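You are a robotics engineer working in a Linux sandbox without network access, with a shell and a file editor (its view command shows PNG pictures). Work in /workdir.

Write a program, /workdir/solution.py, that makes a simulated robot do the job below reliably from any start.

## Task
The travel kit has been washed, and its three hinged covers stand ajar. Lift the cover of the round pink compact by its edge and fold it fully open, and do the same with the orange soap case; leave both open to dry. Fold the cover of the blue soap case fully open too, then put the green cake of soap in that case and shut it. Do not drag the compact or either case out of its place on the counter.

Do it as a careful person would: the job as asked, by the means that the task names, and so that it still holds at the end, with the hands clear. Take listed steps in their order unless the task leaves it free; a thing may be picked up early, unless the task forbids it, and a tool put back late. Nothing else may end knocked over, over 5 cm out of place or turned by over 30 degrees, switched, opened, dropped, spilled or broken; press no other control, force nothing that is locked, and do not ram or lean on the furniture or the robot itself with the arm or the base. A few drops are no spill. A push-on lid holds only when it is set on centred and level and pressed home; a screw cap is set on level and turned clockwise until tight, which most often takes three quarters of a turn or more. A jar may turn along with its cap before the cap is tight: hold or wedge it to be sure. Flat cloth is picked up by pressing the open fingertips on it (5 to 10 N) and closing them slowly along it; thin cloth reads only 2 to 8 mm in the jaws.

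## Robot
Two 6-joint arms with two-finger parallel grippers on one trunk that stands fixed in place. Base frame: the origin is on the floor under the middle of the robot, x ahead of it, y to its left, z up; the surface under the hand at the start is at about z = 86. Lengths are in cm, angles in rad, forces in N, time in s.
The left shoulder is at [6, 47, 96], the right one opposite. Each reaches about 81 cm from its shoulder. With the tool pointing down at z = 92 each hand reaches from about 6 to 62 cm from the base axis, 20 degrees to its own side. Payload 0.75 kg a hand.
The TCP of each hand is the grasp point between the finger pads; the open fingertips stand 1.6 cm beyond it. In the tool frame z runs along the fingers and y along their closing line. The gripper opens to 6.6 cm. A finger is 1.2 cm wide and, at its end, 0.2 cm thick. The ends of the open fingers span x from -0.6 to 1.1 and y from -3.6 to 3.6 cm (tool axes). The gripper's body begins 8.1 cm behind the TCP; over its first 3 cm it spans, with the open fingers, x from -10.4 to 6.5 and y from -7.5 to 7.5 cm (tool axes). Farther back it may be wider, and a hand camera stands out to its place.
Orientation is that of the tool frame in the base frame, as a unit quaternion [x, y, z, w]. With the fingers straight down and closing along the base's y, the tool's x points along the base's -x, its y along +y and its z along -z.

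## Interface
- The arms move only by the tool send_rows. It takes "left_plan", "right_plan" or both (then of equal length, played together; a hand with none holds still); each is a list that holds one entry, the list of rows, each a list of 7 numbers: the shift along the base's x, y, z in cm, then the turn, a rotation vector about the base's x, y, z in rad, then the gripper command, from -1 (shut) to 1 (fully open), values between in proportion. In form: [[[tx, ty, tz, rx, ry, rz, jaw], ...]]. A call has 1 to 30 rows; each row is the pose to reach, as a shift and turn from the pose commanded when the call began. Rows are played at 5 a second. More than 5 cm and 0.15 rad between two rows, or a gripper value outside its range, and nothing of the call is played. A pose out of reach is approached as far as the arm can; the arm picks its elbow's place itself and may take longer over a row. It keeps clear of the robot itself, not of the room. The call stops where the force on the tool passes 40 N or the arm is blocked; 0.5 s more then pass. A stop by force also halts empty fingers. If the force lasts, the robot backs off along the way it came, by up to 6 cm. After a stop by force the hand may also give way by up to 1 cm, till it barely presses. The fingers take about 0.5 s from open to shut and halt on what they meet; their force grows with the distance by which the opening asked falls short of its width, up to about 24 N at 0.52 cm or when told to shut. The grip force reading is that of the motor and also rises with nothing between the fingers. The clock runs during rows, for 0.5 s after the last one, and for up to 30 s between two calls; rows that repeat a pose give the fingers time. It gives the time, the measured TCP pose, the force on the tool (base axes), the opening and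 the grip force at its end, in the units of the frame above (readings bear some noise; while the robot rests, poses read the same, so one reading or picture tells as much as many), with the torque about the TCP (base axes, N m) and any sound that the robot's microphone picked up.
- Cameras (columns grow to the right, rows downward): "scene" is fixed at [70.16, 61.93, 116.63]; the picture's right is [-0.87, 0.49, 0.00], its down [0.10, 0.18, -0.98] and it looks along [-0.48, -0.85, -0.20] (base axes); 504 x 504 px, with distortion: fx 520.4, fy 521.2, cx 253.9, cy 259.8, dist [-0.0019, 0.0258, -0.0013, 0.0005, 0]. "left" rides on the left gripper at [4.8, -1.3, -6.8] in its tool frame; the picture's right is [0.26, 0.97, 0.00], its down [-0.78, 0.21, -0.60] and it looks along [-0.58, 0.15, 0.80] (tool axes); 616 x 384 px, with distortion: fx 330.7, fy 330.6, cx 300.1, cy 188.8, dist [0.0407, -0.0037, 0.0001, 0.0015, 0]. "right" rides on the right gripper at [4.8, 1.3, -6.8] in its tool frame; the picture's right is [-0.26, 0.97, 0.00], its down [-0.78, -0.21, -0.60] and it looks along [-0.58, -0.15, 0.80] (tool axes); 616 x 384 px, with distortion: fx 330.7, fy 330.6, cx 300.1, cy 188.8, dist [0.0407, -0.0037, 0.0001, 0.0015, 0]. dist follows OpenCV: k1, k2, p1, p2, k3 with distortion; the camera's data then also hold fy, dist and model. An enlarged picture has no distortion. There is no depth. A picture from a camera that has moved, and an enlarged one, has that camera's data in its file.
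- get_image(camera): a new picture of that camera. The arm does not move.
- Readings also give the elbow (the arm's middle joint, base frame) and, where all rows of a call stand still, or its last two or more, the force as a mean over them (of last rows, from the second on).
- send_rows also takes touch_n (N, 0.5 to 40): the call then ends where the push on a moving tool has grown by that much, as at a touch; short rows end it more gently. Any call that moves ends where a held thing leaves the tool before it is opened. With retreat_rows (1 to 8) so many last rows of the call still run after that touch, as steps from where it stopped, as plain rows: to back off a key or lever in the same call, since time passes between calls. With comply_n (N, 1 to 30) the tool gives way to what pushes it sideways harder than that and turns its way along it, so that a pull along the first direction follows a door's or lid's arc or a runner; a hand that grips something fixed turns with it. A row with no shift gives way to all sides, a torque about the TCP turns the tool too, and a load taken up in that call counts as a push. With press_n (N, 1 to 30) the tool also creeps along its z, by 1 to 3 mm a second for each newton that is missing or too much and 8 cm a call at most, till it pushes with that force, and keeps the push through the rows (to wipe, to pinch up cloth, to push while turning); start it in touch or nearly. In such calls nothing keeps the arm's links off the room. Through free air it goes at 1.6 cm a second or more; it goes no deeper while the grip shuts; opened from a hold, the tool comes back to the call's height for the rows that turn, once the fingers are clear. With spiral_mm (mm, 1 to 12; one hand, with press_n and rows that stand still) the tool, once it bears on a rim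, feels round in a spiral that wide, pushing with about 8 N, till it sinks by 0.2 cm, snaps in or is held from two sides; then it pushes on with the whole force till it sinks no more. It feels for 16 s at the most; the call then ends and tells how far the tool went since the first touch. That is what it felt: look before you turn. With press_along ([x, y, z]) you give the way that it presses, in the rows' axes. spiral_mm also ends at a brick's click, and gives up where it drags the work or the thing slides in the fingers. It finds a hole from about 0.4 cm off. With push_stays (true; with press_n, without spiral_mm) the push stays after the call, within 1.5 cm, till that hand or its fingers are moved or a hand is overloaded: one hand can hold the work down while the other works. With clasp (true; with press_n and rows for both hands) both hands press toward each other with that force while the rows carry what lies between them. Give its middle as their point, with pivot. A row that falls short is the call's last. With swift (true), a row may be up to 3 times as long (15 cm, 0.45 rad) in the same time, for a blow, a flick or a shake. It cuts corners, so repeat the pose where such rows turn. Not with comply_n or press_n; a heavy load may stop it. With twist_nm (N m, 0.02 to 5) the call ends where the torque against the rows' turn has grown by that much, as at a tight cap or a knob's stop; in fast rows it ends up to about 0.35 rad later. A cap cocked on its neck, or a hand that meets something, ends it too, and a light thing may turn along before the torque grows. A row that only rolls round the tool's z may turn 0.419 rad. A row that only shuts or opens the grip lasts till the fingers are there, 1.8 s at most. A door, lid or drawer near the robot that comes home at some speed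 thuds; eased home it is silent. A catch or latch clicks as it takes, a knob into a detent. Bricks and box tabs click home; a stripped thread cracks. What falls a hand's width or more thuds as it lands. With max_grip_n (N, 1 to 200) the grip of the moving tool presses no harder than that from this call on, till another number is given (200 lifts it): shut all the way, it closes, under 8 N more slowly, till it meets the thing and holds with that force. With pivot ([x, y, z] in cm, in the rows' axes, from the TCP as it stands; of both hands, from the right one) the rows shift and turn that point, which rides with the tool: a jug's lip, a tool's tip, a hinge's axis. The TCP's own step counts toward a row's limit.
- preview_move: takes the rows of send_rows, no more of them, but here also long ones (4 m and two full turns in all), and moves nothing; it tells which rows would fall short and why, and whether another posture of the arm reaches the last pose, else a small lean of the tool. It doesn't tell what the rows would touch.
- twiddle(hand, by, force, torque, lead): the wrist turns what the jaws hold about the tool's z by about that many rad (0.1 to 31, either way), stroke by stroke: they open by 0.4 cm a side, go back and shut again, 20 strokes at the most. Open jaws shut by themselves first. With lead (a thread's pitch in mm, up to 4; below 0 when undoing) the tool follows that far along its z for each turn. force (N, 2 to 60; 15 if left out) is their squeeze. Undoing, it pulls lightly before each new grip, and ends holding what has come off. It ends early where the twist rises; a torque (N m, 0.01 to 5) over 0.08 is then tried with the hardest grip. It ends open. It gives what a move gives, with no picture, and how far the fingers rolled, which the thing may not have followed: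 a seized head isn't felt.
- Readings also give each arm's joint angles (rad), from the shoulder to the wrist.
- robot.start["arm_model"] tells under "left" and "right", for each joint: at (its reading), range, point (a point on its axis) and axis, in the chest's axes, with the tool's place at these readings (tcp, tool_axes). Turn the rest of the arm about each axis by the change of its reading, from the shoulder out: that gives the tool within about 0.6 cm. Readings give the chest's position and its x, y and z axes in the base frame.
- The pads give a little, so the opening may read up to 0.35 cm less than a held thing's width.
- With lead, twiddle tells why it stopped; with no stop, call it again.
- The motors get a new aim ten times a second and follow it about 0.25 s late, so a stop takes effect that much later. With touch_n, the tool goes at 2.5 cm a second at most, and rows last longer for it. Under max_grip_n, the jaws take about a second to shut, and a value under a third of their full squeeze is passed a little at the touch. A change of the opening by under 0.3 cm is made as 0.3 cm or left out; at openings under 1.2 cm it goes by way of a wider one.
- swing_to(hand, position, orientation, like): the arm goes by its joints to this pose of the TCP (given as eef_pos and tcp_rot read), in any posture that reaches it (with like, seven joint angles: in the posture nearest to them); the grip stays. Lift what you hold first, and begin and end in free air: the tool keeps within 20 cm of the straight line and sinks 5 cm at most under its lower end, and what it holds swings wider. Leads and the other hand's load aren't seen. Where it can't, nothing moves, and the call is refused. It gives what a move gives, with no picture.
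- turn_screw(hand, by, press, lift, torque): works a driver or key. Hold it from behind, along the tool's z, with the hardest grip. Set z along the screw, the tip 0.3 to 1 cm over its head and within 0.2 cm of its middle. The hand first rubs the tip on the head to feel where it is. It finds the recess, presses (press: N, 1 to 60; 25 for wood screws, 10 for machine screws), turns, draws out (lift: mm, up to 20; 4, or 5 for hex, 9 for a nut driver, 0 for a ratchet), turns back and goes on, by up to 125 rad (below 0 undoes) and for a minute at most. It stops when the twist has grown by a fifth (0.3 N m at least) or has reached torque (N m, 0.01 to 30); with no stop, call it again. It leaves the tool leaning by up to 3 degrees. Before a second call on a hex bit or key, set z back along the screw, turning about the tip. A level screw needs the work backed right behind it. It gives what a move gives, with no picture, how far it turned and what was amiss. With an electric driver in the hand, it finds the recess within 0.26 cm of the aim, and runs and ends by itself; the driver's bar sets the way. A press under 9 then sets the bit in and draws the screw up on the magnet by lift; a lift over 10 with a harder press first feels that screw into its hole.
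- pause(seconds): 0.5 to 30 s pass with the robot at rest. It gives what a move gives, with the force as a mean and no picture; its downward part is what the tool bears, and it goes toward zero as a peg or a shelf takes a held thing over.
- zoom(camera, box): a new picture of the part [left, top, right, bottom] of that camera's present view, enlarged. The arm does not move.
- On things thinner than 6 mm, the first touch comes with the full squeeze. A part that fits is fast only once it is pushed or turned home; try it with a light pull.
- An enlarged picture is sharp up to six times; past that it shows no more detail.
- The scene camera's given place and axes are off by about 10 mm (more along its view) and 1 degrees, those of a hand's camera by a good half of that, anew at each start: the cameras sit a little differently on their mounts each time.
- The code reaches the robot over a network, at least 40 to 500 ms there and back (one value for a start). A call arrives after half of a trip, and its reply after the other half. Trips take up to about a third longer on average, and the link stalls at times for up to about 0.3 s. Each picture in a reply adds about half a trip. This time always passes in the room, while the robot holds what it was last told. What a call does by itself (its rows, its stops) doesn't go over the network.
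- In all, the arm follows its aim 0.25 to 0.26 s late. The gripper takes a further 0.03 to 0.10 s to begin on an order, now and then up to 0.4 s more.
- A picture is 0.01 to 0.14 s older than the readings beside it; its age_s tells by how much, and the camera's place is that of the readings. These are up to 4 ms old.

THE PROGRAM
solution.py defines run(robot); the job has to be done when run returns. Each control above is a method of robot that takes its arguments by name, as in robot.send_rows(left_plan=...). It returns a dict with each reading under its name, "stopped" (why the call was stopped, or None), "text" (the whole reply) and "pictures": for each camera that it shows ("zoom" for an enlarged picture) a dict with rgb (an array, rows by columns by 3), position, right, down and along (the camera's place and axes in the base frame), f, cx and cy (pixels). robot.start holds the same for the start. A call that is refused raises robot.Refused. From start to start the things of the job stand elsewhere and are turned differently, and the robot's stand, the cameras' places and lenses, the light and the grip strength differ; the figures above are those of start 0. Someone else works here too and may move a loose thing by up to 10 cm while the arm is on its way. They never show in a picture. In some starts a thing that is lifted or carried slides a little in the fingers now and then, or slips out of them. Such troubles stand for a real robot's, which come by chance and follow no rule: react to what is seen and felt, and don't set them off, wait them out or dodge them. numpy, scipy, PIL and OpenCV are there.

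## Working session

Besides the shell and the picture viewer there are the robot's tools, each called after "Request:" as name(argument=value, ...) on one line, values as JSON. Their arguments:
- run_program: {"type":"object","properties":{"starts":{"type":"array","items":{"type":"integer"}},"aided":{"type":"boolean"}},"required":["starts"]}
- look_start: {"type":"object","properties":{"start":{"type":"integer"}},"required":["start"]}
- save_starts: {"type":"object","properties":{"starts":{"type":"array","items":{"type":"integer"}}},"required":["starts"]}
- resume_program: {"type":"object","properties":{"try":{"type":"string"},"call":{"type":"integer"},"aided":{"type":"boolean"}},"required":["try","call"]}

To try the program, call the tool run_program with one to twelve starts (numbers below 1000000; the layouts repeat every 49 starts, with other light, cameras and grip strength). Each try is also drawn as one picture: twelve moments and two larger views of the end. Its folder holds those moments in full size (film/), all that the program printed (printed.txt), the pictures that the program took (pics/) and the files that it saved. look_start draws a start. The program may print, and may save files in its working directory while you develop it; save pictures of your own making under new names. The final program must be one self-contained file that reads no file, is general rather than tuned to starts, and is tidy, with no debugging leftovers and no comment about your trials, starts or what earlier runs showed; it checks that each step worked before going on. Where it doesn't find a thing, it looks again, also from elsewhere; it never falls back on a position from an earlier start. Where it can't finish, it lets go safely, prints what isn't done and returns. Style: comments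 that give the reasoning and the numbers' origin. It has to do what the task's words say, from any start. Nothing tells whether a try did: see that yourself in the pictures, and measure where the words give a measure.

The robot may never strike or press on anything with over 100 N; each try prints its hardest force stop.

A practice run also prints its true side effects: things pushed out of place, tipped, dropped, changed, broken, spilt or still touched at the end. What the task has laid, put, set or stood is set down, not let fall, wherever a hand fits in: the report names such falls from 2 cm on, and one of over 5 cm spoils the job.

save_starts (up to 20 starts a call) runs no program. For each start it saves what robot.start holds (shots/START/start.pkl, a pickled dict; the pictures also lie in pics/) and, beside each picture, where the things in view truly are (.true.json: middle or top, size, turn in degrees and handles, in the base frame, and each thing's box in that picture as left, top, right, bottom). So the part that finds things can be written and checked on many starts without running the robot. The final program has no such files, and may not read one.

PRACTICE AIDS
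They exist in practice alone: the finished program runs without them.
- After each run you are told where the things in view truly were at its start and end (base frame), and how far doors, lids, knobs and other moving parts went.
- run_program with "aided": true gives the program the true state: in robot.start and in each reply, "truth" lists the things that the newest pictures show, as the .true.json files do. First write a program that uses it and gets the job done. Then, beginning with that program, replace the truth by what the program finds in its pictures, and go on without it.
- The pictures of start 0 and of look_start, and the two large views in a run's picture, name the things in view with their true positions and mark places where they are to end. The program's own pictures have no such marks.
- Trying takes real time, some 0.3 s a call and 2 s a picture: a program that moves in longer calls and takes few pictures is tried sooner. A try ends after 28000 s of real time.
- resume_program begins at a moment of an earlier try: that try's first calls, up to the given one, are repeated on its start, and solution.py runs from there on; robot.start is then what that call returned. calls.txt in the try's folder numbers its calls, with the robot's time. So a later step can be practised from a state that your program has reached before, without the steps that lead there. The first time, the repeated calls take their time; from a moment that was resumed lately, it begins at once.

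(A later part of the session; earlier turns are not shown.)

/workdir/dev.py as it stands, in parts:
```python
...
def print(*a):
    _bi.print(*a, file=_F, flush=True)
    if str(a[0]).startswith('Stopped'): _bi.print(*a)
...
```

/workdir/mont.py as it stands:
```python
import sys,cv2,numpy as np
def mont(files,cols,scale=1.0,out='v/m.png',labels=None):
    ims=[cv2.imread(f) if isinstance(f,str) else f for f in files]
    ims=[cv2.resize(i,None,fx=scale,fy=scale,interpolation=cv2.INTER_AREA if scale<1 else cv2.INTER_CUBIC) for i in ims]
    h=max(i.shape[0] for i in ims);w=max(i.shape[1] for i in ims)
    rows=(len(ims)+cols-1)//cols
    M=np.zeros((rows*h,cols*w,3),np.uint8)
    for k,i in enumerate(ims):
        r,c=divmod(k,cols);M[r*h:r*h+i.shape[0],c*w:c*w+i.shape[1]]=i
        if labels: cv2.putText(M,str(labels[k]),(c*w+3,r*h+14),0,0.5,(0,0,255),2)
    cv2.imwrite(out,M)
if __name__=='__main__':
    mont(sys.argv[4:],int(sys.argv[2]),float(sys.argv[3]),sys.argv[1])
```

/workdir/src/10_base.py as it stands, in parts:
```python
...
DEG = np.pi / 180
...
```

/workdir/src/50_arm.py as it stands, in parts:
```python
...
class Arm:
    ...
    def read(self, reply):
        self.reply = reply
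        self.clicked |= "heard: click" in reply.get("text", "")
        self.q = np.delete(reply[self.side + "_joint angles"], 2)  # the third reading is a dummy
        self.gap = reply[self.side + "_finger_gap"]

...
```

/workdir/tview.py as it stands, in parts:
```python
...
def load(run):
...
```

```bash
cd /workdir && cat src/30_vision.py
```

```text
# ---------------------------------------------------------------- pictures
# Things are measured by fitting their outline to the edge of their colour.

def inside(polygon, pixels, margin):
    """Which pixels lie in a convex polygon (in cv2.convexHull's order) or within a margin of it."""
    edge = np.roll(polygon, -1, 0) - polygon
    normal = np.c_[edge[:, 1], -edge[:, 0]] / (np.linalg.norm(edge, axis=1)[:, None] + 1e-9)
    return (pixels @ normal.T - (polygon * normal).sum(1)).max(1) < margin


def along_normals(image, pixels, normals, steps):
    where = pixels[:, None] + steps[None, :, None] * normals[:, None]
    return map_coordinates(image, [where[..., 1], where[..., 0]], order=1, mode="nearest")


def box_sums(profiles, width):
    """Means of the `width` samples up to, and of those after, each sample of the profiles' middle."""
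    total = np.cumsum(profiles, 1)
    return ((total[:, width:-width] - total[:, :-2 * width]) / width,
            (total[:, 2 * width:] - total[:, width:-width]) / width)


def peak(values, index):
    """Offset of the peaks at `index` in each row, from a parabola through their neighbours."""
    rows, index = np.arange(len(values)), np.clip(index, 1, values.shape[1] - 2)
    before, top, after = values[rows, index - 1], values[rows, index], values[rows, index + 1]
    return np.clip(0.5 * (before - after) / np.minimum(before - 2 * top + after, -1e-6), -1, 1)


def robust_step(slopes, offsets, scale, information, start):
    """The change of the parameters that best moves an outline by `offsets` pixels, under a prior
    centred on zero. Offsets far over `scale` count little. Also gives the outline's information."""
    step = np.zeros(len(start))
    for _ in range(6):
        # Neighbouring samples err alike, so each counts as if it were four times as uncertain.
        weights = 1 / (1 + ((offsets - slopes @ step) / scale) ** 2) / (2 * scale) ** 2
        gained = slopes.T @ (slopes * weights[:, None])
        step = np.linalg.solve(gained + information, slopes.T @ (weights * offsets) - information @ start)
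    return step, gained


class View:
    """A picture of a hand camera. `place` and `axes` are set to the best known camera pose."""

    def __init__(self, picture, side, gap):
        self.side, self.gap = side, gap
        self.focal = np.array([picture["f"], picture.get("fy", picture["f"])])
        self.centre = np.array([picture["cx"], picture["cy"]])
        self.distortion = picture.get("dist", np.zeros(5))
        place, mount = camera_mount(side)
        tool = axes(np.array(picture["right"]), np.array(picture["down"])) @ mount.T
        self.joints = inverse(side, np.array(picture["position"]) - tool @ place, tool)
        self.place, self.axes = place, mount

        # The counter is grey, so the nearly grey pixels give the colour cast.
        image = cv2.GaussianBlur(picture["rgb"].astype(np.float32), (0, 0), 0.7)
        some = image[::4, ::4].reshape(-1, 3)
        top = some.max(1)
        grey = some[(top > 50) & (top < 235) & (top - some.min(1) < 0.3 * top)]
        if len(grey) > 100:
            image /= np.median(grey / grey.mean(1, keepdims=True), axis=0).astype(np.float32)
        self.channels = red, green, blue = cv2.split(image)
        a, b = red - (green + blue) / 2, 0.866 * (green - blue)
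        self.value = image.max(2)
        self.hue = np.degrees(np.arctan2(b, a))
        self.saturation = np.hypot(a, b) / (self.value + 12)  # the 12 keeps dark noise colourless
        self.glare = ((picture["rgb"].max(2) > 245) & (self.saturation < 0.1)).astype(np.float32)
        self.free = np.ones(self.value.shape, np.uint8)
        self.strengths = {}

    def strength(self, colour):
        """How strongly each pixel has this colour."""
        if colour not in self.strengths:
            off = np.abs((self.hue - colour.hue + 180) % 360 - 180)
            self.strengths[colour] = self.saturation * np.clip((colour.width + 12 - off) / 12, 0, 1)
        return self.strengths[colour]

    def mask(self, colour):
        return ((self.strength(colour) > colour.saturation) & (self.free > 0)).astype(np.uint8)

    def pixels(self, points):
        local = (points - self.place) @ self.axes
        flat = local[:, :2] / np.maximum(local[:, 2:], 0.3)
        r2 = np.minimum((flat ** 2).sum(1, keepdims=True), 2.5)
        k1, k2, p1, p2, _ = self.distortion
        skew = 2 * flat[:, :1] * flat[:, 1:] * [p1, p2] + (r2 + 2 * flat ** 2) * [p2, p1]
        return (flat * (1 + k1 * r2 + k2 * r2 ** 2) + skew) * self.focal + self.centre

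    def ground(self, pixel, height):
        """The point at this height that a pixel shows, or None above the horizon."""
        ray = self.axes @ np.r_[(pixel - self.centre) / self.focal, 1]
        return self.place + ray * (height - self.place[2]) / ray[2] if ray[2] < -0.15 else None

    def hull(self, solid):
        return cv2.convexHull(self.pixels(solid).astype(np.float32))[:, 0]

    def region(self, solid):
        """Which pixels a convex solid covers."""
        return cv2.fillConvexPoly(np.zeros_like(self.free), np.round(self.hull(solid)).astype(np.int32), 1) > 0

    def hide(self, solids):
        """Mark what lies behind these convex solids as unseen."""
        for solid in solids:
            polygon = np.round(self.hull(solid)).astype(np.int32)
            cv2.fillConvexPoly(self.free, polygon, 0)
            cv2.polylines(self.free, [polygon], True, 0, 9)

    def sees(self, pixels):
        size = np.array(self.free.shape[::-1])
        column, row = np.clip(np.round(pixels), 0, size - 1).astype(int).T
        return ((pixels > 4) & (pixels < size - 5)).all(1) & (self.free[row, column] > 0)

    def outline(self, solids):
        """Points every 4 pixels on the joint outline of convex solids, with outward normals in
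        the picture and the number of their solid."""
        corners = [self.pixels(solid) for solid in solids]
        hulls = [cv2.convexHull(c.astype(np.float32), returnPoints=False)[:, 0] for c in corners]
        found = []
        for k, (solid, corner, first) in enumerate(zip(solids, corners, hulls)):
            second = np.roll(first, -1)
            edge = corner[second] - corner[first]
            length = np.linalg.norm(edge, axis=1) + 1e-9
            run = np.r_[0, np.cumsum(length)]
            at = np.linspace(0, run[-1], int(np.clip(run[-1] / 4, 4, 500)), endpoint=False) + 1e-6
            i = np.searchsorted(run, at) - 1
            share = ((at - run[i]) / length[i])[:, None]
            points = solid[first[i]] * (1 - share) + solid[second[i]] * share
            keep = np.ones(len(at), bool)
            for other in set(range(len(solids))) - {k}:
                keep &= ~inside(corners[other][hulls[other]], self.pixels(points), 2.5)
            found.append(np.c_[points, edge[i, 1] / length[i], -edge[i, 0] / length[i], np.full(len(at), k)][keep])
        found = np.vstack(found)
        return found[:, :3], found[:, 3:5], found[:, 5]

    def slopes(self, points, normals, motions):
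        """Pixels that outline points move along their normals, for a unit of each motion."""
        now = self.pixels(points)
        return np.array([((self.pixels(points + 1e-4 * m) - now) * normals).sum(1) / 1e-4 for m in motions]).T

    def colour_edges(self, colour, pixels, normals, reach):
        """Where along the normals a colour ends, and whether it does so at all."""
        steps = np.arange(-reach - 3, reach + 3.1, 0.5)
        inner, outer = box_sums(along_normals(self.strength(colour), pixels, normals, steps), 5)
        drop = (inner - outer) / (inner + colour.saturation) * (inner > colour.saturation) * (outer < 0.7 * inner)
        drop *= 1 - 0.3 * (steps[5:-5] / (reach + 1)) ** 2  # of two edges, rather the nearer
        # Hue is blurred more than brightness: the steepest change nearby is the exact edge.
        rgb = np.stack([along_normals(channel, pixels, normals, steps) for channel in self.channels], -1)
        steep = np.linalg.norm(np.gradient(rgb, axis=1), axis=2)
        best = (steep * (np.abs(np.arange(len(steps)) - drop.argmax(1)[:, None] - 5.5) <= 3)).argmax(1)
        return steps[best] + 0.5 * peak(steep, best), drop.max(1) > 0.2


def rigid_motions(points, origin):
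    return [*np.eye(3), *[np.cross(axis, points - origin) for axis in np.eye(3)]]


class Fit:
    """A thing's outline fitted to a view. `change` is how the thing appears moved from the frame
    (origin, heading) and cover angle that were expected: shift, turn vector, cover angle."""

    def __init__(self, view, thing, origin, heading, angle, spread):
        self.change, self.gained = np.zeros(7), np.zeros((7, 7))
        self.quality = self.seen = self.length = 0.0
        prior, per_cm = np.linalg.inv(spread), view.focal[0] / np.linalg.norm(origin - view.place)
        for reach in (*np.geomspace(2 * per_cm, 3, 6).round(), 3):  # edges are sought up to 2 cm away
            place, frame = origin + self.change[:3], turn(self.change[3:6]) @ heading
            self.solids = [solid @ frame.T + place for solid in thing.solids(angle + self.change[6])]
            outlines = [(thing.colour, *view.outline(self.solids))]
            if thing.shape is Compact:  # glare can turn its rim white, but not the powder
                powder = view.outline([Compact.powder @ frame.T + place, self.solids[1]])
                outlines.append((BEIGE, *[column[powder[2] == 0] for column in powder]))
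            edges = [(points, normals, part, *view.colour_edges(colour, view.pixels(points), normals, reach))
                     for colour, points, normals, part in outlines]
            points, normals, part, offsets, found = map(np.concatenate, zip(*edges))
            visible = view.sees(view.pixels(points))
            if visible.sum() < 20:
                self.quality = 0.0
                return
            found &= visible
            swing = np.cross(frame[:, 1], points - place - frame @ thing.shape.hinge) * (part > 0)[:, None]
            slopes = view.slopes(points, normals, rigid_motions(points, place) + [swing])
            step, self.gained = robust_step(slopes[found], offsets[found], reach / 5, prior, self.change)
            self.change += step
            # Quality: the share of the visible outline that lies on an edge, to a pixel or 0.6 mm.
            # Where glare turns the base white, no edge is expected, on half of the outline at most.
            misses = (offsets - slopes @ step)[found] / max(1, 0.06 * per_cm)
            white = along_normals(view.glare, view.pixels(points), normals, np.array([-3]))[:, 0] > 0.5
            expected = max(np.sum(visible & (found | ~white | (part > 0))), visible.sum() / 2)
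            self.quality = np.exp(-0.5 * misses ** 2).sum() / expected
            self.seen, self.length = visible.mean(), 4 * expected / per_cm


def guess_poses(view, thing, angles):
    """Likely poses of a thing in a view: for each patch of its colour, those headings and cover
    angles whose outline has that colour just inside it and not just outside."""
    mask = view.mask(thing.colour)
    _, _, stats, _ = cv2.connectedComponentsWithStats(cv2.morphologyEx(mask, cv2.MORPH_CLOSE, np.ones((5, 5))))
    guesses = []
    for left, top, width, height, area in sorted(stats[1:].tolist(), key=lambda s: -s[4])[:5]:
        middle = np.array([left + width / 2, top + height / 2])
        spot = view.ground(middle, COUNTER + 2.5)
        if spot is None:
            continue
        per_cm = view.focal[0] / max((spot - view.place) @ view.axes[:, 2], 5)
        if not 8 < area / per_cm ** 2 < 220:  # cm2: from the compact's rim to an open case
            continue
        # A window of 24 cm round the patch, at 4 pixels a cm.
        scale = 4 / per_cm
        warp = np.c_[np.eye(2) * scale, 48 - middle * scale]
        window = cv2.warpAffine(cv2.GaussianBlur(mask.astype(np.float32), (0, 0), 0.4 / scale), warp, (96, 96))
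        ranked = []
        for heading in np.arange(0, 360 if thing.shape.cover else 180, 15) * DEG:
            for angle in angles:
                hulls = [view.hull(solid @ about_z(heading).T + [*spot[:2], COUNTER]) * scale
                         for solid in thing.solids(angle)[:2]]
                corner = (np.vstack(hulls).min(0) + np.vstack(hulls).max(0)) / 2 - 36
                shape = np.zeros((72, 72), np.float32)
                for hull in hulls:
                    cv2.fillConvexPoly(shape, np.round((hull - corner) * 8).astype(np.int32), 1, shift=3)
                band = shape - cv2.blur(shape, (7, 7))
                _, match, _, at = cv2.minMaxLoc(cv2.matchTemplate(window, band, cv2.TM_CCORR))
                shift = (np.array(at) - warp[:, 2] - corner) / scale
                moved = view.ground(middle + shift, COUNTER + 2.5)
                if moved is not None:
                    ranked.append((match / np.linalg.norm(band), np.r_[moved[:2], heading, angle]))
        chosen = []
        for _, pose in sorted(ranked, key=lambda r: -r[0]):
            if len(chosen) < 5 and all(np.abs(wrap(pose[2:] - other[2:])).max() > 25 * DEG for other in chosen):
                chosen.append(pose)
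        guesses += chosen
    return guesses


# The last 4 cm of a finger as the hand camera sees it: tip and back corners in the tool frame.
FINGER_END = np.array([[x, y, z] for z, xs, ys in ((1.6, (0.69, -0.3), (0.02, 0.17)), (-2.4, (1.5, -1.72), (0.4, 1.9)))
                       for x in xs for y in ys])


def fit_fingers(view, spread):
    """The camera's error on its mount (shift, turn vector), from the dark fingers' outline.
    Also gives its information and the share of the outline that fits."""
    light = np.clip(view.value / np.median(view.value[:200, 230:390]), 0, 0.8)
    place, mount = camera_mount(view.side)
    error, prior = np.zeros(6), np.linalg.inv(spread)
    for reach in (50, 40, 25, 15, 8, 5, 3, 3):
        view.place, view.axes = place + error[:3], turn(error[3:]) @ mount
        points, normals, _ = view.outline(both_fingers(FINGER_END, view.gap))
        keep = (points[:, 2] > -1.3) & view.sees(view.pixels(points))
        if keep.sum() < 20:
            return error, None, 0.0
        points, normals = points[keep], normals[keep]
        width = int(max(3, 0.6 * reach))
        steps = np.arange(-reach - width / 2, reach + width / 2 + 0.1, 0.5)
        inner, outer = box_sums(along_normals(light, view.pixels(points), normals, steps), width)
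        best, found = (outer - inner).argmax(1), (outer - inner).max(1) > 0.06
        offsets = steps[best + width] + 0.25 + 0.5 * peak(outer - inner, best)
        slopes = -view.slopes(points, normals, rigid_motions(points, view.place))
        step, gained = robust_step(slopes[found], offsets[found], reach / 5, prior, error)
        error += step
    return error, gained, np.mean(found & (np.abs(offsets) < 1))
```

```bash
cd /workdir && cat > t417.py <<'E'
import pickle,glob,sys,numpy as np
exec(''.join(open(f).read() for f in sorted(glob.glob('src/*.py'))))
np.set_printoptions(precision=2,suppress=True,linewidth=200)
S=pickle.load(open('runs/065_start417/snap.pkl','rb'))
for k,v in S.items():
    st,sp,poses,arms,w,T=pickle.loads(v)
    print(k,[np.r_[p[:2],p[2:]/DEG] for p in poses])
    print(st[:17],st[17:34])
E
python3 t417.py; ls runs/065_start417/pics | tr '\n' ' '; sed -n 70,92p runs/065_start427/calls.txt
```

```text
24 [array([ 44.83, -14.15,  -1.55,  49.08]), array([ 34.74,  18.83, 179.6 ,   4.01]), array([ 56.31,   1.09, 241.58,  30.49]), array([38.24, -1.24, 27.11,  0.  ])]
[ 0.02  0.   -0.01 -0.04  0.01 -0.05 -0.38  0.29  0.48  0.    0.   -1.51  0.13 -0.92  0.    0.    0.  ] [-0.01  0.01 -0.    0.02  0.06  0.01  0.34 -0.25  0.21 -0.   -0.01  0.17 -0.4  -0.1  -0.    0.    0.  ]
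41 [array([ 44.86, -14.22,   2.99, 124.42]), array([ 34.71,  18.85, 179.48,   4.44]), array([ 56.24,   1.08, 241.44,  30.29]), array([38.15, -1.25, 26.99,  0.  ])]
[ 0.02  0.   -0.01 -0.04  0.01 -0.05 -0.39  0.35  0.48  0.    0.01 -1.53  0.17 -0.94  0.    0.    0.  ] [-0.01  0.01 -0.01  0.03  0.06  0.01  0.36 -0.3   0.14 -0.   -0.01  0.22 -0.2   0.07  0.   -0.    0.  ]
000_left.json 000_left.png 000_right.json 000_right.png 000_scene.json 000_scene.png 008_left.json 008_left.png 010_left.json 010_left.png 012_left.json 012_left.png 015_left.json 015_left.png 019_right.json 019_right.png 021_right.json 021_right.png 023_right.json 023_right.png 026_right.json 026_right.png 030_right.json 030_right.png 034_right.json 034_right.png 051_right.json 051_right.png 70 184.2 s send_rows
71 186.9 s send_rows
72 187.4 s get_image
73 189.2 s send_rows
74 191.0 s send_rows
75 192.4 s send_rows
76 193.9 s send_rows
77 199.0 s send_rows
78 200.8 s send_rows
79 202.5 s send_rows
80 204.5 s send_rows
81 206.2 s send_rows
82 208.2 s send_rows
83 210.0 s send_rows
84 212.2 s send_rows
85 214.2 s send_rows
86 214.7 s get_image
87 218.5 s send_rows
88 218.9 s get_image
89 221.8 s send_rows
90 222.3 s get_image
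91 226.5 s send_rows
92 226.9 s get_image
```

```bash
cd /workdir && P=runs/064_start427/pics; python3 mont.py v/m.png 3 0.7 $P/090_left.png $P/093_left.png $P/108_left.png $P/111_left.png $P/113_left.png $P/128_left.png; ls runs/064_start427/film
```

```text
00_0s.png
01_17s.png
02_30s.png
03_74s.png
04_92s.png
05_113s.png
06_128s.png
07_155s.png
08_186s.png
09_237s.png
10_268s.png
11_308s.png
```

View /workdir/v/m.png

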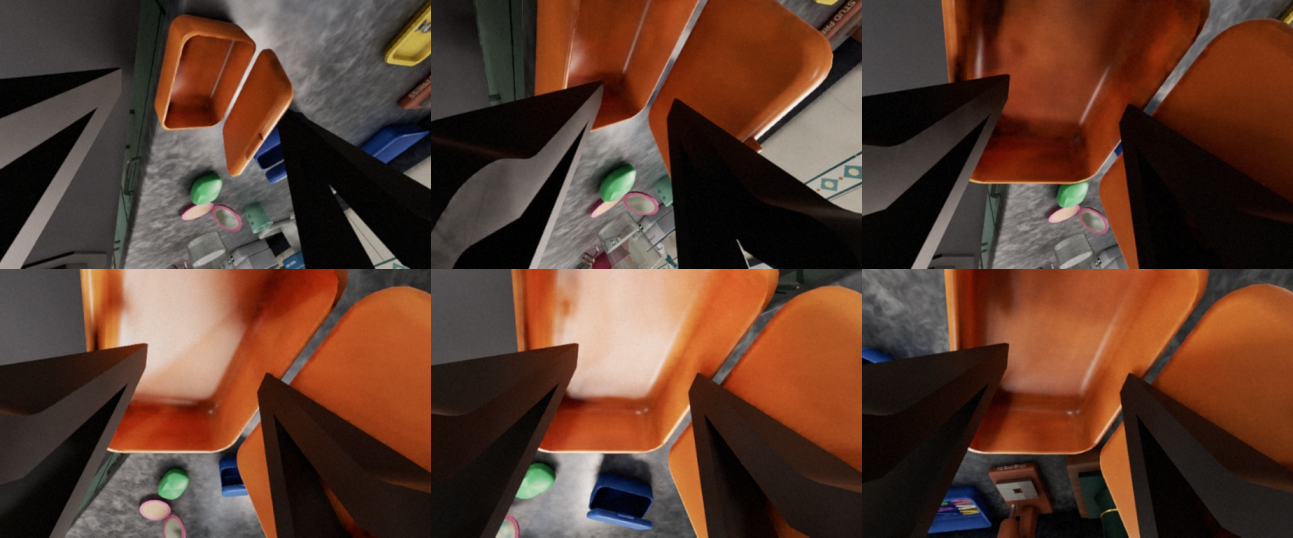

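```bash
cd /workdir && cat > probe.py <<'E'
def run(robot):
    s = robot.start
    print('stopped', s.get('stopped'))
    print({k: v for k, v in s.items() if k.startswith('left') and 'elbow' not in k})
    print(s.get('text', '')[:700])
    for t in s.get('truth') or []:
        if 'soap case' in t['name'] and t['centre'][0] < 33: print(t['name'], t['centre'], t.get('yaw'), t.get('tilt'), t.get('now'))
E
cp probe.py solution.py
```

```text
(no output)
```

Request:
resume_program(try="064_start427", call=77, aided=true)

```text
start 427: the program ran to its end; ended at 212 s after 0 calls; force stops 0; side effects: soap case is still touched; picture: runs/066_start427/film.png
truly, at the start (base frame, cm): compact lid middle [34.3, -25.0, 90.0], turned to 50.0 degrees (shut 0.0, open 125.0); soap case lid middle [41.3, -3.8, 91.5], turned to 29.8 degrees (shut 0.0, open 130.0); soap case lid middle [23.5, 8.0, 91.5], turned to 29.9 degrees (shut 0.0, open 130.0); cake of soap middle [31.3, -15.2, 87.3], turned -82.0 degrees; soap case middle [40.8, -3.3, 87.6], turned -136.0 degrees; soap case middle [22.8, 8.0, 87.6], turned -90.0 degrees; powder compact middle [32.8, -25.0, 86.5], turned -90.0 degrees; press stud middle [51.6, 16.5, 86.7], turned -96.0 degrees; press stud middle [51.5, 19.2, 86.7], turned -100.0 degrees; press stud middle [51.8, 21.8, 86.7], turned -88.0 degrees; press stud middle [54.1, 16.6, 86.7], turned -91.0 degrees; stud tray middle [53.9, 18.0, 86.7], turned -90.0 degrees; press stud middle [54.1, 19.4, 86.7], turned -100.0 degrees; press stud middle [54.2, 21.9, 86.7], turned -99.0 degrees; tailor chalk middle [49.9, 30.9, 86.3], turned 20.0 degrees; dosing cup middle [52.7, -34.0, 89.0], turned 0.0 degrees
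truly, at the end (base frame, cm): compact lid middle [38.6, -25.1, 89.8], turned to 125.0 degrees (shut 0.0, open 125.0); soap case lid middle [41.3, -3.8, 91.5], turned to 29.8 degrees (shut 0.0, open 130.0); soap case lid middle [25.6, 7.9, 94.6], turned to 90.7 degrees (shut 0.0, open 130.0); cake of soap middle [31.3, -15.2, 87.3], turned -82.0 degrees; soap case middle [40.8, -3.3, 87.6], turned -136.0 degrees; soap case middle [23.3, 7.9, 88.5], turned -88.0 degrees; measuring jug middle [42.7, -50.0, 93.2], turned -60.0 degrees; press stud middle [51.6, 16.5, 86.7], turned -96.0 degrees; press stud middle [51.5, 19.2, 86.7], turned -100.0 degrees; press stud middle [51.8, 21.8, 86.7], turned -88.0 degrees; press stud middle [54.1, 16.6, 86.7], turned -91.0 degrees; stud tray middle [53.9, 18.0, 86.7], turned -90.0 degrees; press stud middle [54.1, 19.4, 86.7], turned -100.0 degrees; press stud middle [54.2, 21.9, 86.7], turned -99.0 degrees; powder compact middle [32.9, -25.0, 86.5], turned -92.0 degrees; tailor chalk middle [49.9, 30.9, 86.3], turned 20.0 degrees
truly, parts that move: compact lid turns from 0 (shut) to 125 (open) degrees: 50 at the start, 49.9 to 125 on the way, 125 at the end; soap case lid turns from 0 (shut) to 130 (open) degrees: 29.8 at the start, 29.8 to 29.8 on the way, 29.8 at the end; soap case lid turns from 0 (shut) to 130 (open) degrees: 29.9 at the start, 29.8 to 29.9 on the way, 29.8 at the end; soap case lid turns from 0 (shut) to 130 (open) degrees: 52.6 at the start, 52.6 to 52.6 on the way, 52.6 at the end; soap case lid turns from 0 (shut) to 130 (open) degrees: 60.5 at the start, 60.5 to 69.4 on the way, 69.4 at the end; soap case lid turns from 0 (shut) to 130 (open) degrees: 63.7 at the start, 63.7 to 63.7 on the way, 63.7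 at the end; soap case lid turns from 0 (shut) to 130 (open) degrees: 69.7 at the start, 69.7 to 69.7 on the way, 69.7 at the end; soap case lid turns from 0 (shut) to 130 (open) degrees: 69.7 at the start, 69.7 to 69.7 on the way, 69.7 at the end
stopped None
{'left_eef_pos': [23.33, 8.92, 90.06], 'left_tcp_rot': [0.633, 0.709, 0.146, 0.274], 'left_wrist_force': [-2.3, 0.1, -4.0], 'left_moment': [0.06, -0.06, 0.16], 'left_finger_gap': 4.08, 'left_gripper_force': 0.1, 'left_joint angles': [1.407, 0.201, 0.0, 2.016, -0.822, 0.836, 0.49], "left joints allow a turn about the tool's z of": [3.491, -2.443]}
time_s: 211.6
left_eef_pos: [23.33, 8.92, 90.06]
left_tcp_rot: [0.633, 0.709, 0.146, 0.274]
left_wrist_force: [-2.3, 0.1, -4.0]
left_moment: [0.06, -0.06, 0.16]
left_finger_gap: 4.08
left_gripper_force: 0.1
left_joint angles: [1.407, 0.201, 0.0, 2.016, -0.822, 0.836, 0.49]
left_elbow: [7.91, 35.39, 124.19]
right_eef_pos: [27.72, -46.96, 115.61]
right_tcp_rot: [0.002, 1.0, 0.0, 0.01]
right_wrist_force: [0.2, -0.8, -0.4]
right_moment: [0.02, -0.02, -0.03]
right_finger_gap: 6.6
right_gripper_force: 0.2
right_joint angles: [0.002, -0.426, 0.0, 1.665, 0.0, 1.885, 0.003]
right_elbow: [-1.01, -46.99, 125.79]
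left joints allow a turn about the tool's z of: [3.491, -2.443]
chest position: [0.01, -0.0
soap case lid [25.6, 7.9, 94.6] None None 90.7
soap case [23.3, 7.9, 88.5] -88.0 17 None
```

Request:
resume_program(try="064_start427", call=78, aided=true)

```text
start 427: the program ran to its end; ended at 218 s after 0 calls; force stops 0; side effects: soap case is still touched; soap case lid is still touched; picture: runs/067_start427/film.png
truly, at the start (base frame, cm): compact lid middle [34.3, -25.0, 90.0], turned to 50.0 degrees (shut 0.0, open 125.0); soap case lid middle [41.3, -3.8, 91.5], turned to 29.8 degrees (shut 0.0, open 130.0); soap case lid middle [23.5, 8.0, 91.5], turned to 29.9 degrees (shut 0.0, open 130.0); cake of soap middle [31.3, -15.2, 87.3], turned -82.0 degrees; soap case middle [40.8, -3.3, 87.6], turned -136.0 degrees; soap case middle [22.8, 8.0, 87.6], turned -90.0 degrees; powder compact middle [32.8, -25.0, 86.5], turned -90.0 degrees; press stud middle [51.6, 16.5, 86.7], turned -96.0 degrees; press stud middle [51.5, 19.2, 86.7], turned -100.0 degrees; press stud middle [51.8, 21.8, 86.7], turned -88.0 degrees; press stud middle [54.1, 16.6, 86.7], turned -91.0 degrees; stud tray middle [53.9, 18.0, 86.7], turned -90.0 degrees; press stud middle [54.1, 19.4, 86.7], turned -100.0 degrees; press stud middle [54.2, 21.9, 86.7], turned -99.0 degrees; tailor chalk middle [49.9, 30.9, 86.3], turned 20.0 degrees; dosing cup middle [52.7, -34.0, 89.0], turned 0.0 degrees
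truly, at the end (base frame, cm): compact lid middle [38.6, -25.1, 89.8], turned to 125.0 degrees (shut 0.0, open 125.0); soap case lid middle [41.3, -3.8, 91.5], turned to 29.8 degrees (shut 0.0, open 130.0); soap case lid middle [26.2, 7.9, 94.5], turned to 92.6 degrees (shut 0.0, open 130.0); cake of soap middle [31.3, -15.2, 87.3], turned -82.0 degrees; soap case middle [40.8, -3.3, 87.6], turned -136.0 degrees; soap case middle [23.7, 7.8, 88.5], turned -89.0 degrees; measuring jug middle [42.7, -50.0, 93.2], turned -60.0 degrees; press stud middle [51.6, 16.5, 86.7], turned -96.0 degrees; press stud middle [51.5, 19.2, 86.7], turned -100.0 degrees; press stud middle [51.8, 21.8, 86.7], turned -88.0 degrees; press stud middle [54.1, 16.6, 86.7], turned -91.0 degrees; stud tray middle [53.9, 18.0, 86.7], turned -90.0 degrees; press stud middle [54.1, 19.4, 86.7], turned -100.0 degrees; press stud middle [54.2, 21.9, 86.7], turned -99.0 degrees; powder compact middle [32.9, -25.0, 86.5], turned -92.0 degrees; tailor chalk middle [49.9, 30.9, 86.3], turned 20.0 degrees
truly, parts that move: compact lid turns from 0 (shut) to 125 (open) degrees: 50 at the start, 50 to 125 on the way, 125 at the end; soap case lid turns from 0 (shut) to 130 (open) degrees: 29.8 at the start, 29.8 to 29.8 on the way, 29.8 at the end; soap case lid turns from 0 (shut) to 130 (open) degrees: 29.9 at the start, 29.9 to 29.9 on the way, 29.9 at the end; soap case lid turns from 0 (shut) to 130 (open) degrees: 90.7 at the start, 90.7 to 90.7 on the way, 90.7 at the end; soap case lid turns from 0 (shut) to 130 (open) degrees: 92.6 at the start, 92.6 to 92.6 on the way, 92.6 at the end
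stopped None
{'left_eef_pos': [23.65, 8.81, 90.1], 'left_tcp_rot': [0.637, 0.714, 0.131, 0.258], 'left_wrist_force': [-1.8, -0.8, -3.2], 'left_moment': [0.22, -0.03, 0.23], 'left_finger_gap': 4.26, 'left_gripper_force': 0.1, 'left_joint angles': [1.377, 0.195, 0.0, 2.0, -0.75, 0.819, 0.41], "left joints allow a turn about the tool's z of": [3.316, -2.618]}
time_s: 218.1
left_eef_pos: [23.65, 8.81, 90.1]
left_tcp_rot: [0.637, 0.714, 0.131, 0.258]
left_wrist_force: [-1.8, -0.8, -3.2]
left_moment: [0.22, -0.03, 0.23]
left_finger_gap: 4.26
left_gripper_force: 0.1
left_joint angles: [1.377, 0.195, 0.0, 2.0, -0.75, 0.819, 0.41]
left_elbow: [8.31, 35.49, 124.29]
right_eef_pos: [27.71, -46.96, 115.61]
right_tcp_rot: [0.002, 1.0, 0.0, 0.01]
right_wrist_force: [0.1, -0.8, -0.5]
right_moment: [0.02, -0.02, -0.03]
right_finger_gap: 6.6
right_gripper_force: 0.2
right_joint angles: [0.002, -0.428, 0.0, 1.665, 0.0, 1.885, 0.003]
right_elbow: [-1.01, -46.99, 125.79]
left joints allow a turn about the tool's z of: [3.316, -2.618]
chest position: [0.01, -0.0, 9
soap case lid [26.2, 7.9, 94.5] None None 92.6
soap case [23.7, 7.8, 88.5] -89.0 16 None
```

```bash
cd /workdir && cp solution_060.py solution.py
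```

```text
(no output)
```

```bash
cd /workdir && cat > probe.py <<'E'
def run(robot):
    s = robot.start
    print(s['left_eef_pos'], s['left_tcp_rot'], s['left_finger_gap'], s['left_gripper_force'], s['left_wrist_force'])
    for t in s.get('truth') or []:
        if 'soap case' in t['name'] and t['centre'][0] < 33: print(t['name'], t['centre'], t.get('yaw'), t.get('tilt'), t.get('now'))
    robot.get_image(camera='left')
E
cp probe.py solution.py
```

```text
(no output)
```

Request:
resume_program(try="064_start427", call=76, aided=true)

```text
start 427: the program ran to its end; ended at 191 s after 1 calls; force stops 0; side effects: soap case is still touched; picture: runs/068_start427/film.png
truly, at the start (base frame, cm): compact lid middle [34.3, -25.0, 90.0], turned to 50.0 degrees (shut 0.0, open 125.0); soap case lid middle [41.3, -3.8, 91.5], turned to 29.8 degrees (shut 0.0, open 130.0); soap case lid middle [23.5, 8.0, 91.5], turned to 29.9 degrees (shut 0.0, open 130.0); cake of soap middle [31.3, -15.2, 87.3], turned -82.0 degrees; soap case middle [40.8, -3.3, 87.6], turned -136.0 degrees; soap case middle [22.8, 8.0, 87.6], turned -90.0 degrees; powder compact middle [32.8, -25.0, 86.5], turned -90.0 degrees; press stud middle [51.6, 16.5, 86.7], turned -96.0 degrees; press stud middle [51.5, 19.2, 86.7], turned -100.0 degrees; press stud middle [51.8, 21.8, 86.7], turned -88.0 degrees; press stud middle [54.1, 16.6, 86.7], turned -91.0 degrees; stud tray middle [53.9, 18.0, 86.7], turned -90.0 degrees; press stud middle [54.1, 19.4, 86.7], turned -100.0 degrees; press stud middle [54.2, 21.9, 86.7], turned -99.0 degrees; tailor chalk middle [49.9, 30.9, 86.3], turned 20.0 degrees; dosing cup middle [52.7, -34.0, 89.0], turned 0.0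 degrees
truly, at the end (base frame, cm): compact lid middle [38.6, -25.1, 89.8], turned to 125.0 degrees (shut 0.0, open 125.0); soap case lid middle [41.3, -3.8, 91.5], turned to 29.8 degrees (shut 0.0, open 130.0); soap case lid middle [24.7, 7.9, 93.2], turned to 69.8 degrees (shut 0.0, open 130.0); cake of soap middle [31.3, -15.2, 87.3], turned -82.0 degrees; soap case middle [40.8, -3.3, 87.6], turned -136.0 degrees; soap case middle [22.5, 7.9, 87.8], turned -90.0 degrees; measuring jug middle [42.7, -50.0, 93.2], turned -60.0 degrees; press stud middle [51.6, 16.5, 86.7], turned -96.0 degrees; press stud middle [51.5, 19.2, 86.7], turned -100.0 degrees; press stud middle [51.8, 21.8, 86.7], turned -88.0 degrees; press stud middle [54.1, 16.6, 86.7], turned -91.0 degrees; stud tray middle [53.9, 18.0, 86.7], turned -90.0 degrees; press stud middle [54.1, 19.4, 86.7], turned -100.0 degrees; powder compact middle [32.9, -25.0, 86.5], turned -92.0 degrees; press stud middle [54.2, 21.9, 86.7], turned -99.0 degrees; tailor chalk middle [49.9, 30.9, 86.3], turned 20.0 degrees
truly, parts that move: compact lid turns from 0 (shut) to 125 (open) degrees: 50 at the start, 49.9 to 125 on the way, 125 at the end; soap case lid turns from 0 (shut) to 130 (open) degrees: 29.8 at the start, 29.8 to 29.8 on the way, 29.8 at the end; soap case lid turns from 0 (shut) to 130 (open) degrees: 29.9 at the start, 29.8 to 29.9 on the way, 29.8 at the end; soap case lid turns from 0 (shut) to 130 (open) degrees: 52.6 at the start, 52.6 to 52.6 on the way, 52.6 at the end; soap case lid turns from 0 (shut) to 130 (open) degrees: 60.5 at the start, 60.5 to 69.4 on the way, 69.4 at the end; soap case lid turns from 0 (shut) to 130 (open) degrees: 63.7 at the start, 63.7 to 63.7 on the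 way, 63.7 at the end; soap case lid turns from 0 (shut) to 130 (open) degrees: 69.7 at the start, 69.7 to 69.7 on the way, 69.7 at the end; soap case lid turns from 0 (shut) to 130 (open) degrees: 69.7 at the start, 69.7 to 69.7 on the way, 69.7 at the end
[22.7, 9.03, 89.7] [0.622, 0.703, 0.172, 0.3] 2.78 0.1 [-0.5, -1.4, -4.1]
soap case lid [24.7, 7.9, 93.2] None None 69.7
soap case [22.5, 7.9, 87.8] -90.0 5 None
```

Request:
resume_program(try="064_start427", call=80, aided=true)

```text
start 427: the program ran to its end; ended at 223 s after 1 calls; force stops 0; side effects: soap case is still touched; picture: runs/069_start427/film.png
truly, at the start (base frame, cm): compact lid middle [34.3, -25.0, 90.0], turned to 50.0 degrees (shut 0.0, open 125.0); soap case lid middle [41.3, -3.8, 91.5], turned to 29.8 degrees (shut 0.0, open 130.0); soap case lid middle [23.5, 8.0, 91.5], turned to 29.9 degrees (shut 0.0, open 130.0); cake of soap middle [31.3, -15.2, 87.3], turned -82.0 degrees; soap case middle [40.8, -3.3, 87.6], turned -136.0 degrees; soap case middle [22.8, 8.0, 87.6], turned -90.0 degrees; powder compact middle [32.8, -25.0, 86.5], turned -90.0 degrees; press stud middle [51.6, 16.5, 86.7], turned -96.0 degrees; press stud middle [51.5, 19.2, 86.7], turned -100.0 degrees; press stud middle [51.8, 21.8, 86.7], turned -88.0 degrees; press stud middle [54.1, 16.6, 86.7], turned -91.0 degrees; stud tray middle [53.9, 18.0, 86.7], turned -90.0 degrees; press stud middle [54.1, 19.4, 86.7], turned -100.0 degrees; press stud middle [54.2, 21.9, 86.7], turned -99.0 degrees; tailor chalk middle [49.9, 30.9, 86.3], turned 20.0 degrees; dosing cup middle [52.7, -34.0, 89.0], turned 0.0 degrees
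truly, at the end (base frame, cm): compact lid middle [38.6, -25.1, 89.8], turned to 125.0 degrees (shut 0.0, open 125.0); soap case lid middle [41.3, -3.8, 91.5], turned to 29.8 degrees (shut 0.0, open 130.0); soap case lid middle [25.2, 7.7, 93.5], turned to 92.1 degrees (shut 0.0, open 130.0); cake of soap middle [31.3, -15.2, 87.3], turned -82.0 degrees; soap case middle [40.8, -3.3, 87.6], turned -136.0 degrees; soap case middle [21.9, 7.7, 87.9], turned -90.0 degrees; measuring jug middle [42.7, -50.0, 93.2], turned -60.0 degrees; press stud middle [51.6, 16.5, 86.7], turned -96.0 degrees; press stud middle [51.5, 19.2, 86.7], turned -100.0 degrees; press stud middle [51.8, 21.8, 86.7], turned -88.0 degrees; press stud middle [54.1, 16.6, 86.7], turned -91.0 degrees; stud tray middle [53.9, 18.0, 86.7], turned -90.0 degrees; press stud middle [54.1, 19.4, 86.7], turned -100.0 degrees; press stud middle [54.2, 21.9, 86.7], turned -99.0 degrees; powder compact middle [32.9, -25.0, 86.5], turned -92.0 degrees; tailor chalk middle [49.9, 30.9, 86.3], turned 20.0 degrees
truly, parts that move: compact lid turns from 0 (shut) to 125 (open) degrees: 50 at the start, 50 to 125 on the way, 125 at the end; soap case lid turns from 0 (shut) to 130 (open) degrees: 29.8 at the start, 29.8 to 29.8 on the way, 29.8 at the end; soap case lid turns from 0 (shut) to 130 (open) degrees: 29.9 at the start, 29.9 to 29.9 on the way, 29.9 at the end; soap case lid turns from 0 (shut) to 130 (open) degrees: 90.7 at the start, 90.7 to 90.7 on the way, 90.7 at the end; soap case lid turns from 0 (shut) to 130 (open) degrees: 92.6 at the start, 92.6 to 92.6 on the way, 92.6 at the end; soap case lid turns from 0 (shut) to 130 (open) degrees: 92.4 at the start, 92.4 to 92.4 on the way, 92.4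 at the end; soap case lid turns from 0 (shut) to 130 (open) degrees: 92.1 at the start, 92.1 to 92.1 on the way, 92.1 at the end
[23.89, 8.81, 90.32] [0.639, 0.712, 0.132, 0.26] 0.0 20.5 [1.0, -2.7, -3.0]
soap case lid [25.2, 7.7, 93.5] None None 92.1
soap case [21.8, 7.7, 87.9] -90.0 8 None
```

Request:
resume_program(try="064_start427", call=81, aided=true)

```text
start 427: the program ran to its end; ended at 225 s after 1 calls; force stops 0; side effects: soap case is still touched; picture: runs/070_start427/film.png
truly, at the start (base frame, cm): compact lid middle [34.3, -25.0, 90.0], turned to 50.0 degrees (shut 0.0, open 125.0); soap case lid middle [41.3, -3.8, 91.5], turned to 29.8 degrees (shut 0.0, open 130.0); soap case lid middle [23.5, 8.0, 91.5], turned to 29.9 degrees (shut 0.0, open 130.0); cake of soap middle [31.3, -15.2, 87.3], turned -82.0 degrees; soap case middle [40.8, -3.3, 87.6], turned -136.0 degrees; soap case middle [22.8, 8.0, 87.6], turned -90.0 degrees; powder compact middle [32.8, -25.0, 86.5], turned -90.0 degrees; press stud middle [51.6, 16.5, 86.7], turned -96.0 degrees; press stud middle [51.5, 19.2, 86.7], turned -100.0 degrees; press stud middle [51.8, 21.8, 86.7], turned -88.0 degrees; press stud middle [54.1, 16.6, 86.7], turned -91.0 degrees; stud tray middle [53.9, 18.0, 86.7], turned -90.0 degrees; press stud middle [54.1, 19.4, 86.7], turned -100.0 degrees; press stud middle [54.2, 21.9, 86.7], turned -99.0 degrees; tailor chalk middle [49.9, 30.9, 86.3], turned 20.0 degrees; dosing cup middle [52.7, -34.0, 89.0], turned 0.0 degrees
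truly, at the end (base frame, cm): compact lid middle [38.6, -25.1, 89.8], turned to 125.0 degrees (shut 0.0, open 125.0); soap case lid middle [41.3, -3.8, 91.5], turned to 29.8 degrees (shut 0.0, open 130.0); soap case lid middle [23.8, 8.3, 96.5], turned to 92.1 degrees (shut 0.0, open 130.0); cake of soap middle [31.3, -15.2, 87.3], turned -82.0 degrees; soap case middle [40.8, -3.3, 87.6], turned -136.0 degrees; soap case middle [20.1, 8.3, 91.1], turned -89.0 degrees; measuring jug middle [42.7, -50.0, 93.2], turned -60.0 degrees; press stud middle [51.6, 16.5, 86.7], turned -96.0 degrees; press stud middle [51.5, 19.2, 86.7], turned -100.0 degrees; press stud middle [51.8, 21.8, 86.7], turned -88.0 degrees; press stud middle [54.1, 16.6, 86.7], turned -91.0 degrees; stud tray middle [53.9, 18.0, 86.7], turned -90.0 degrees; press stud middle [54.1, 19.4, 86.7], turned -100.0 degrees; press stud middle [54.2, 21.9, 86.7], turned -99.0 degrees; powder compact middle [32.9, -25.0, 86.5], turned -92.0 degrees; tailor chalk middle [49.9, 30.9, 86.3], turned 20.0 degrees
truly, parts that move: compact lid turns from 0 (shut) to 125 (open) degrees: 50 at the start, 50 to 125 on the way, 125 at the end; soap case lid turns from 0 (shut) to 130 (open) degrees: 29.8 at the start, 29.8 to 29.8 on the way, 29.8 at the end; soap case lid turns from 0 (shut) to 130 (open) degrees: 29.9 at the start, 29.9 to 29.9 on the way, 29.9 at the end; soap case lid turns from 0 (shut) to 130 (open) degrees: 90.7 at the start, 90.7 to 90.7 on the way, 90.7 at the end; soap case lid turns from 0 (shut) to 130 (open) degrees: 92.6 at the start, 92.6 to 92.6 on the way, 92.6 at the end; soap case lid turns from 0 (shut) to 130 (open) degrees: 92.4 at the start, 92.4 to 92.4 on the way, 92.4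 at the end; soap case lid turns from 0 (shut) to 130 (open) degrees: 92.1 at the start, 92.1 to 92.1 on the way, 92.1 at the end; soap case lid turns from 0 (shut) to 130 (open) degrees: 92.1 at the start, 92.1 to 92.1 on the way, 92.1 at the end
[22.15, 9.19, 93.48] [0.65, 0.725, 0.084, 0.213] 0.0 20.1 [0.4, -0.9, -11.2]
soap case lid [23.8, 8.3, 96.4] None None 92.1
soap case [20.0, 8.3, 91.0] -89.0 4 None
```

```bash
cd /workdir && cp solution_060.py solution.py; python3 mont.py v/m.png 3 0.7 $(ls runs/068_start427/pics/*left.png | tail -1) $(ls runs/069_start427/pics/*left.png | tail -1) $(ls runs/070_start427/pics/*left.png | tail -1)
```

```text
(no output)
```

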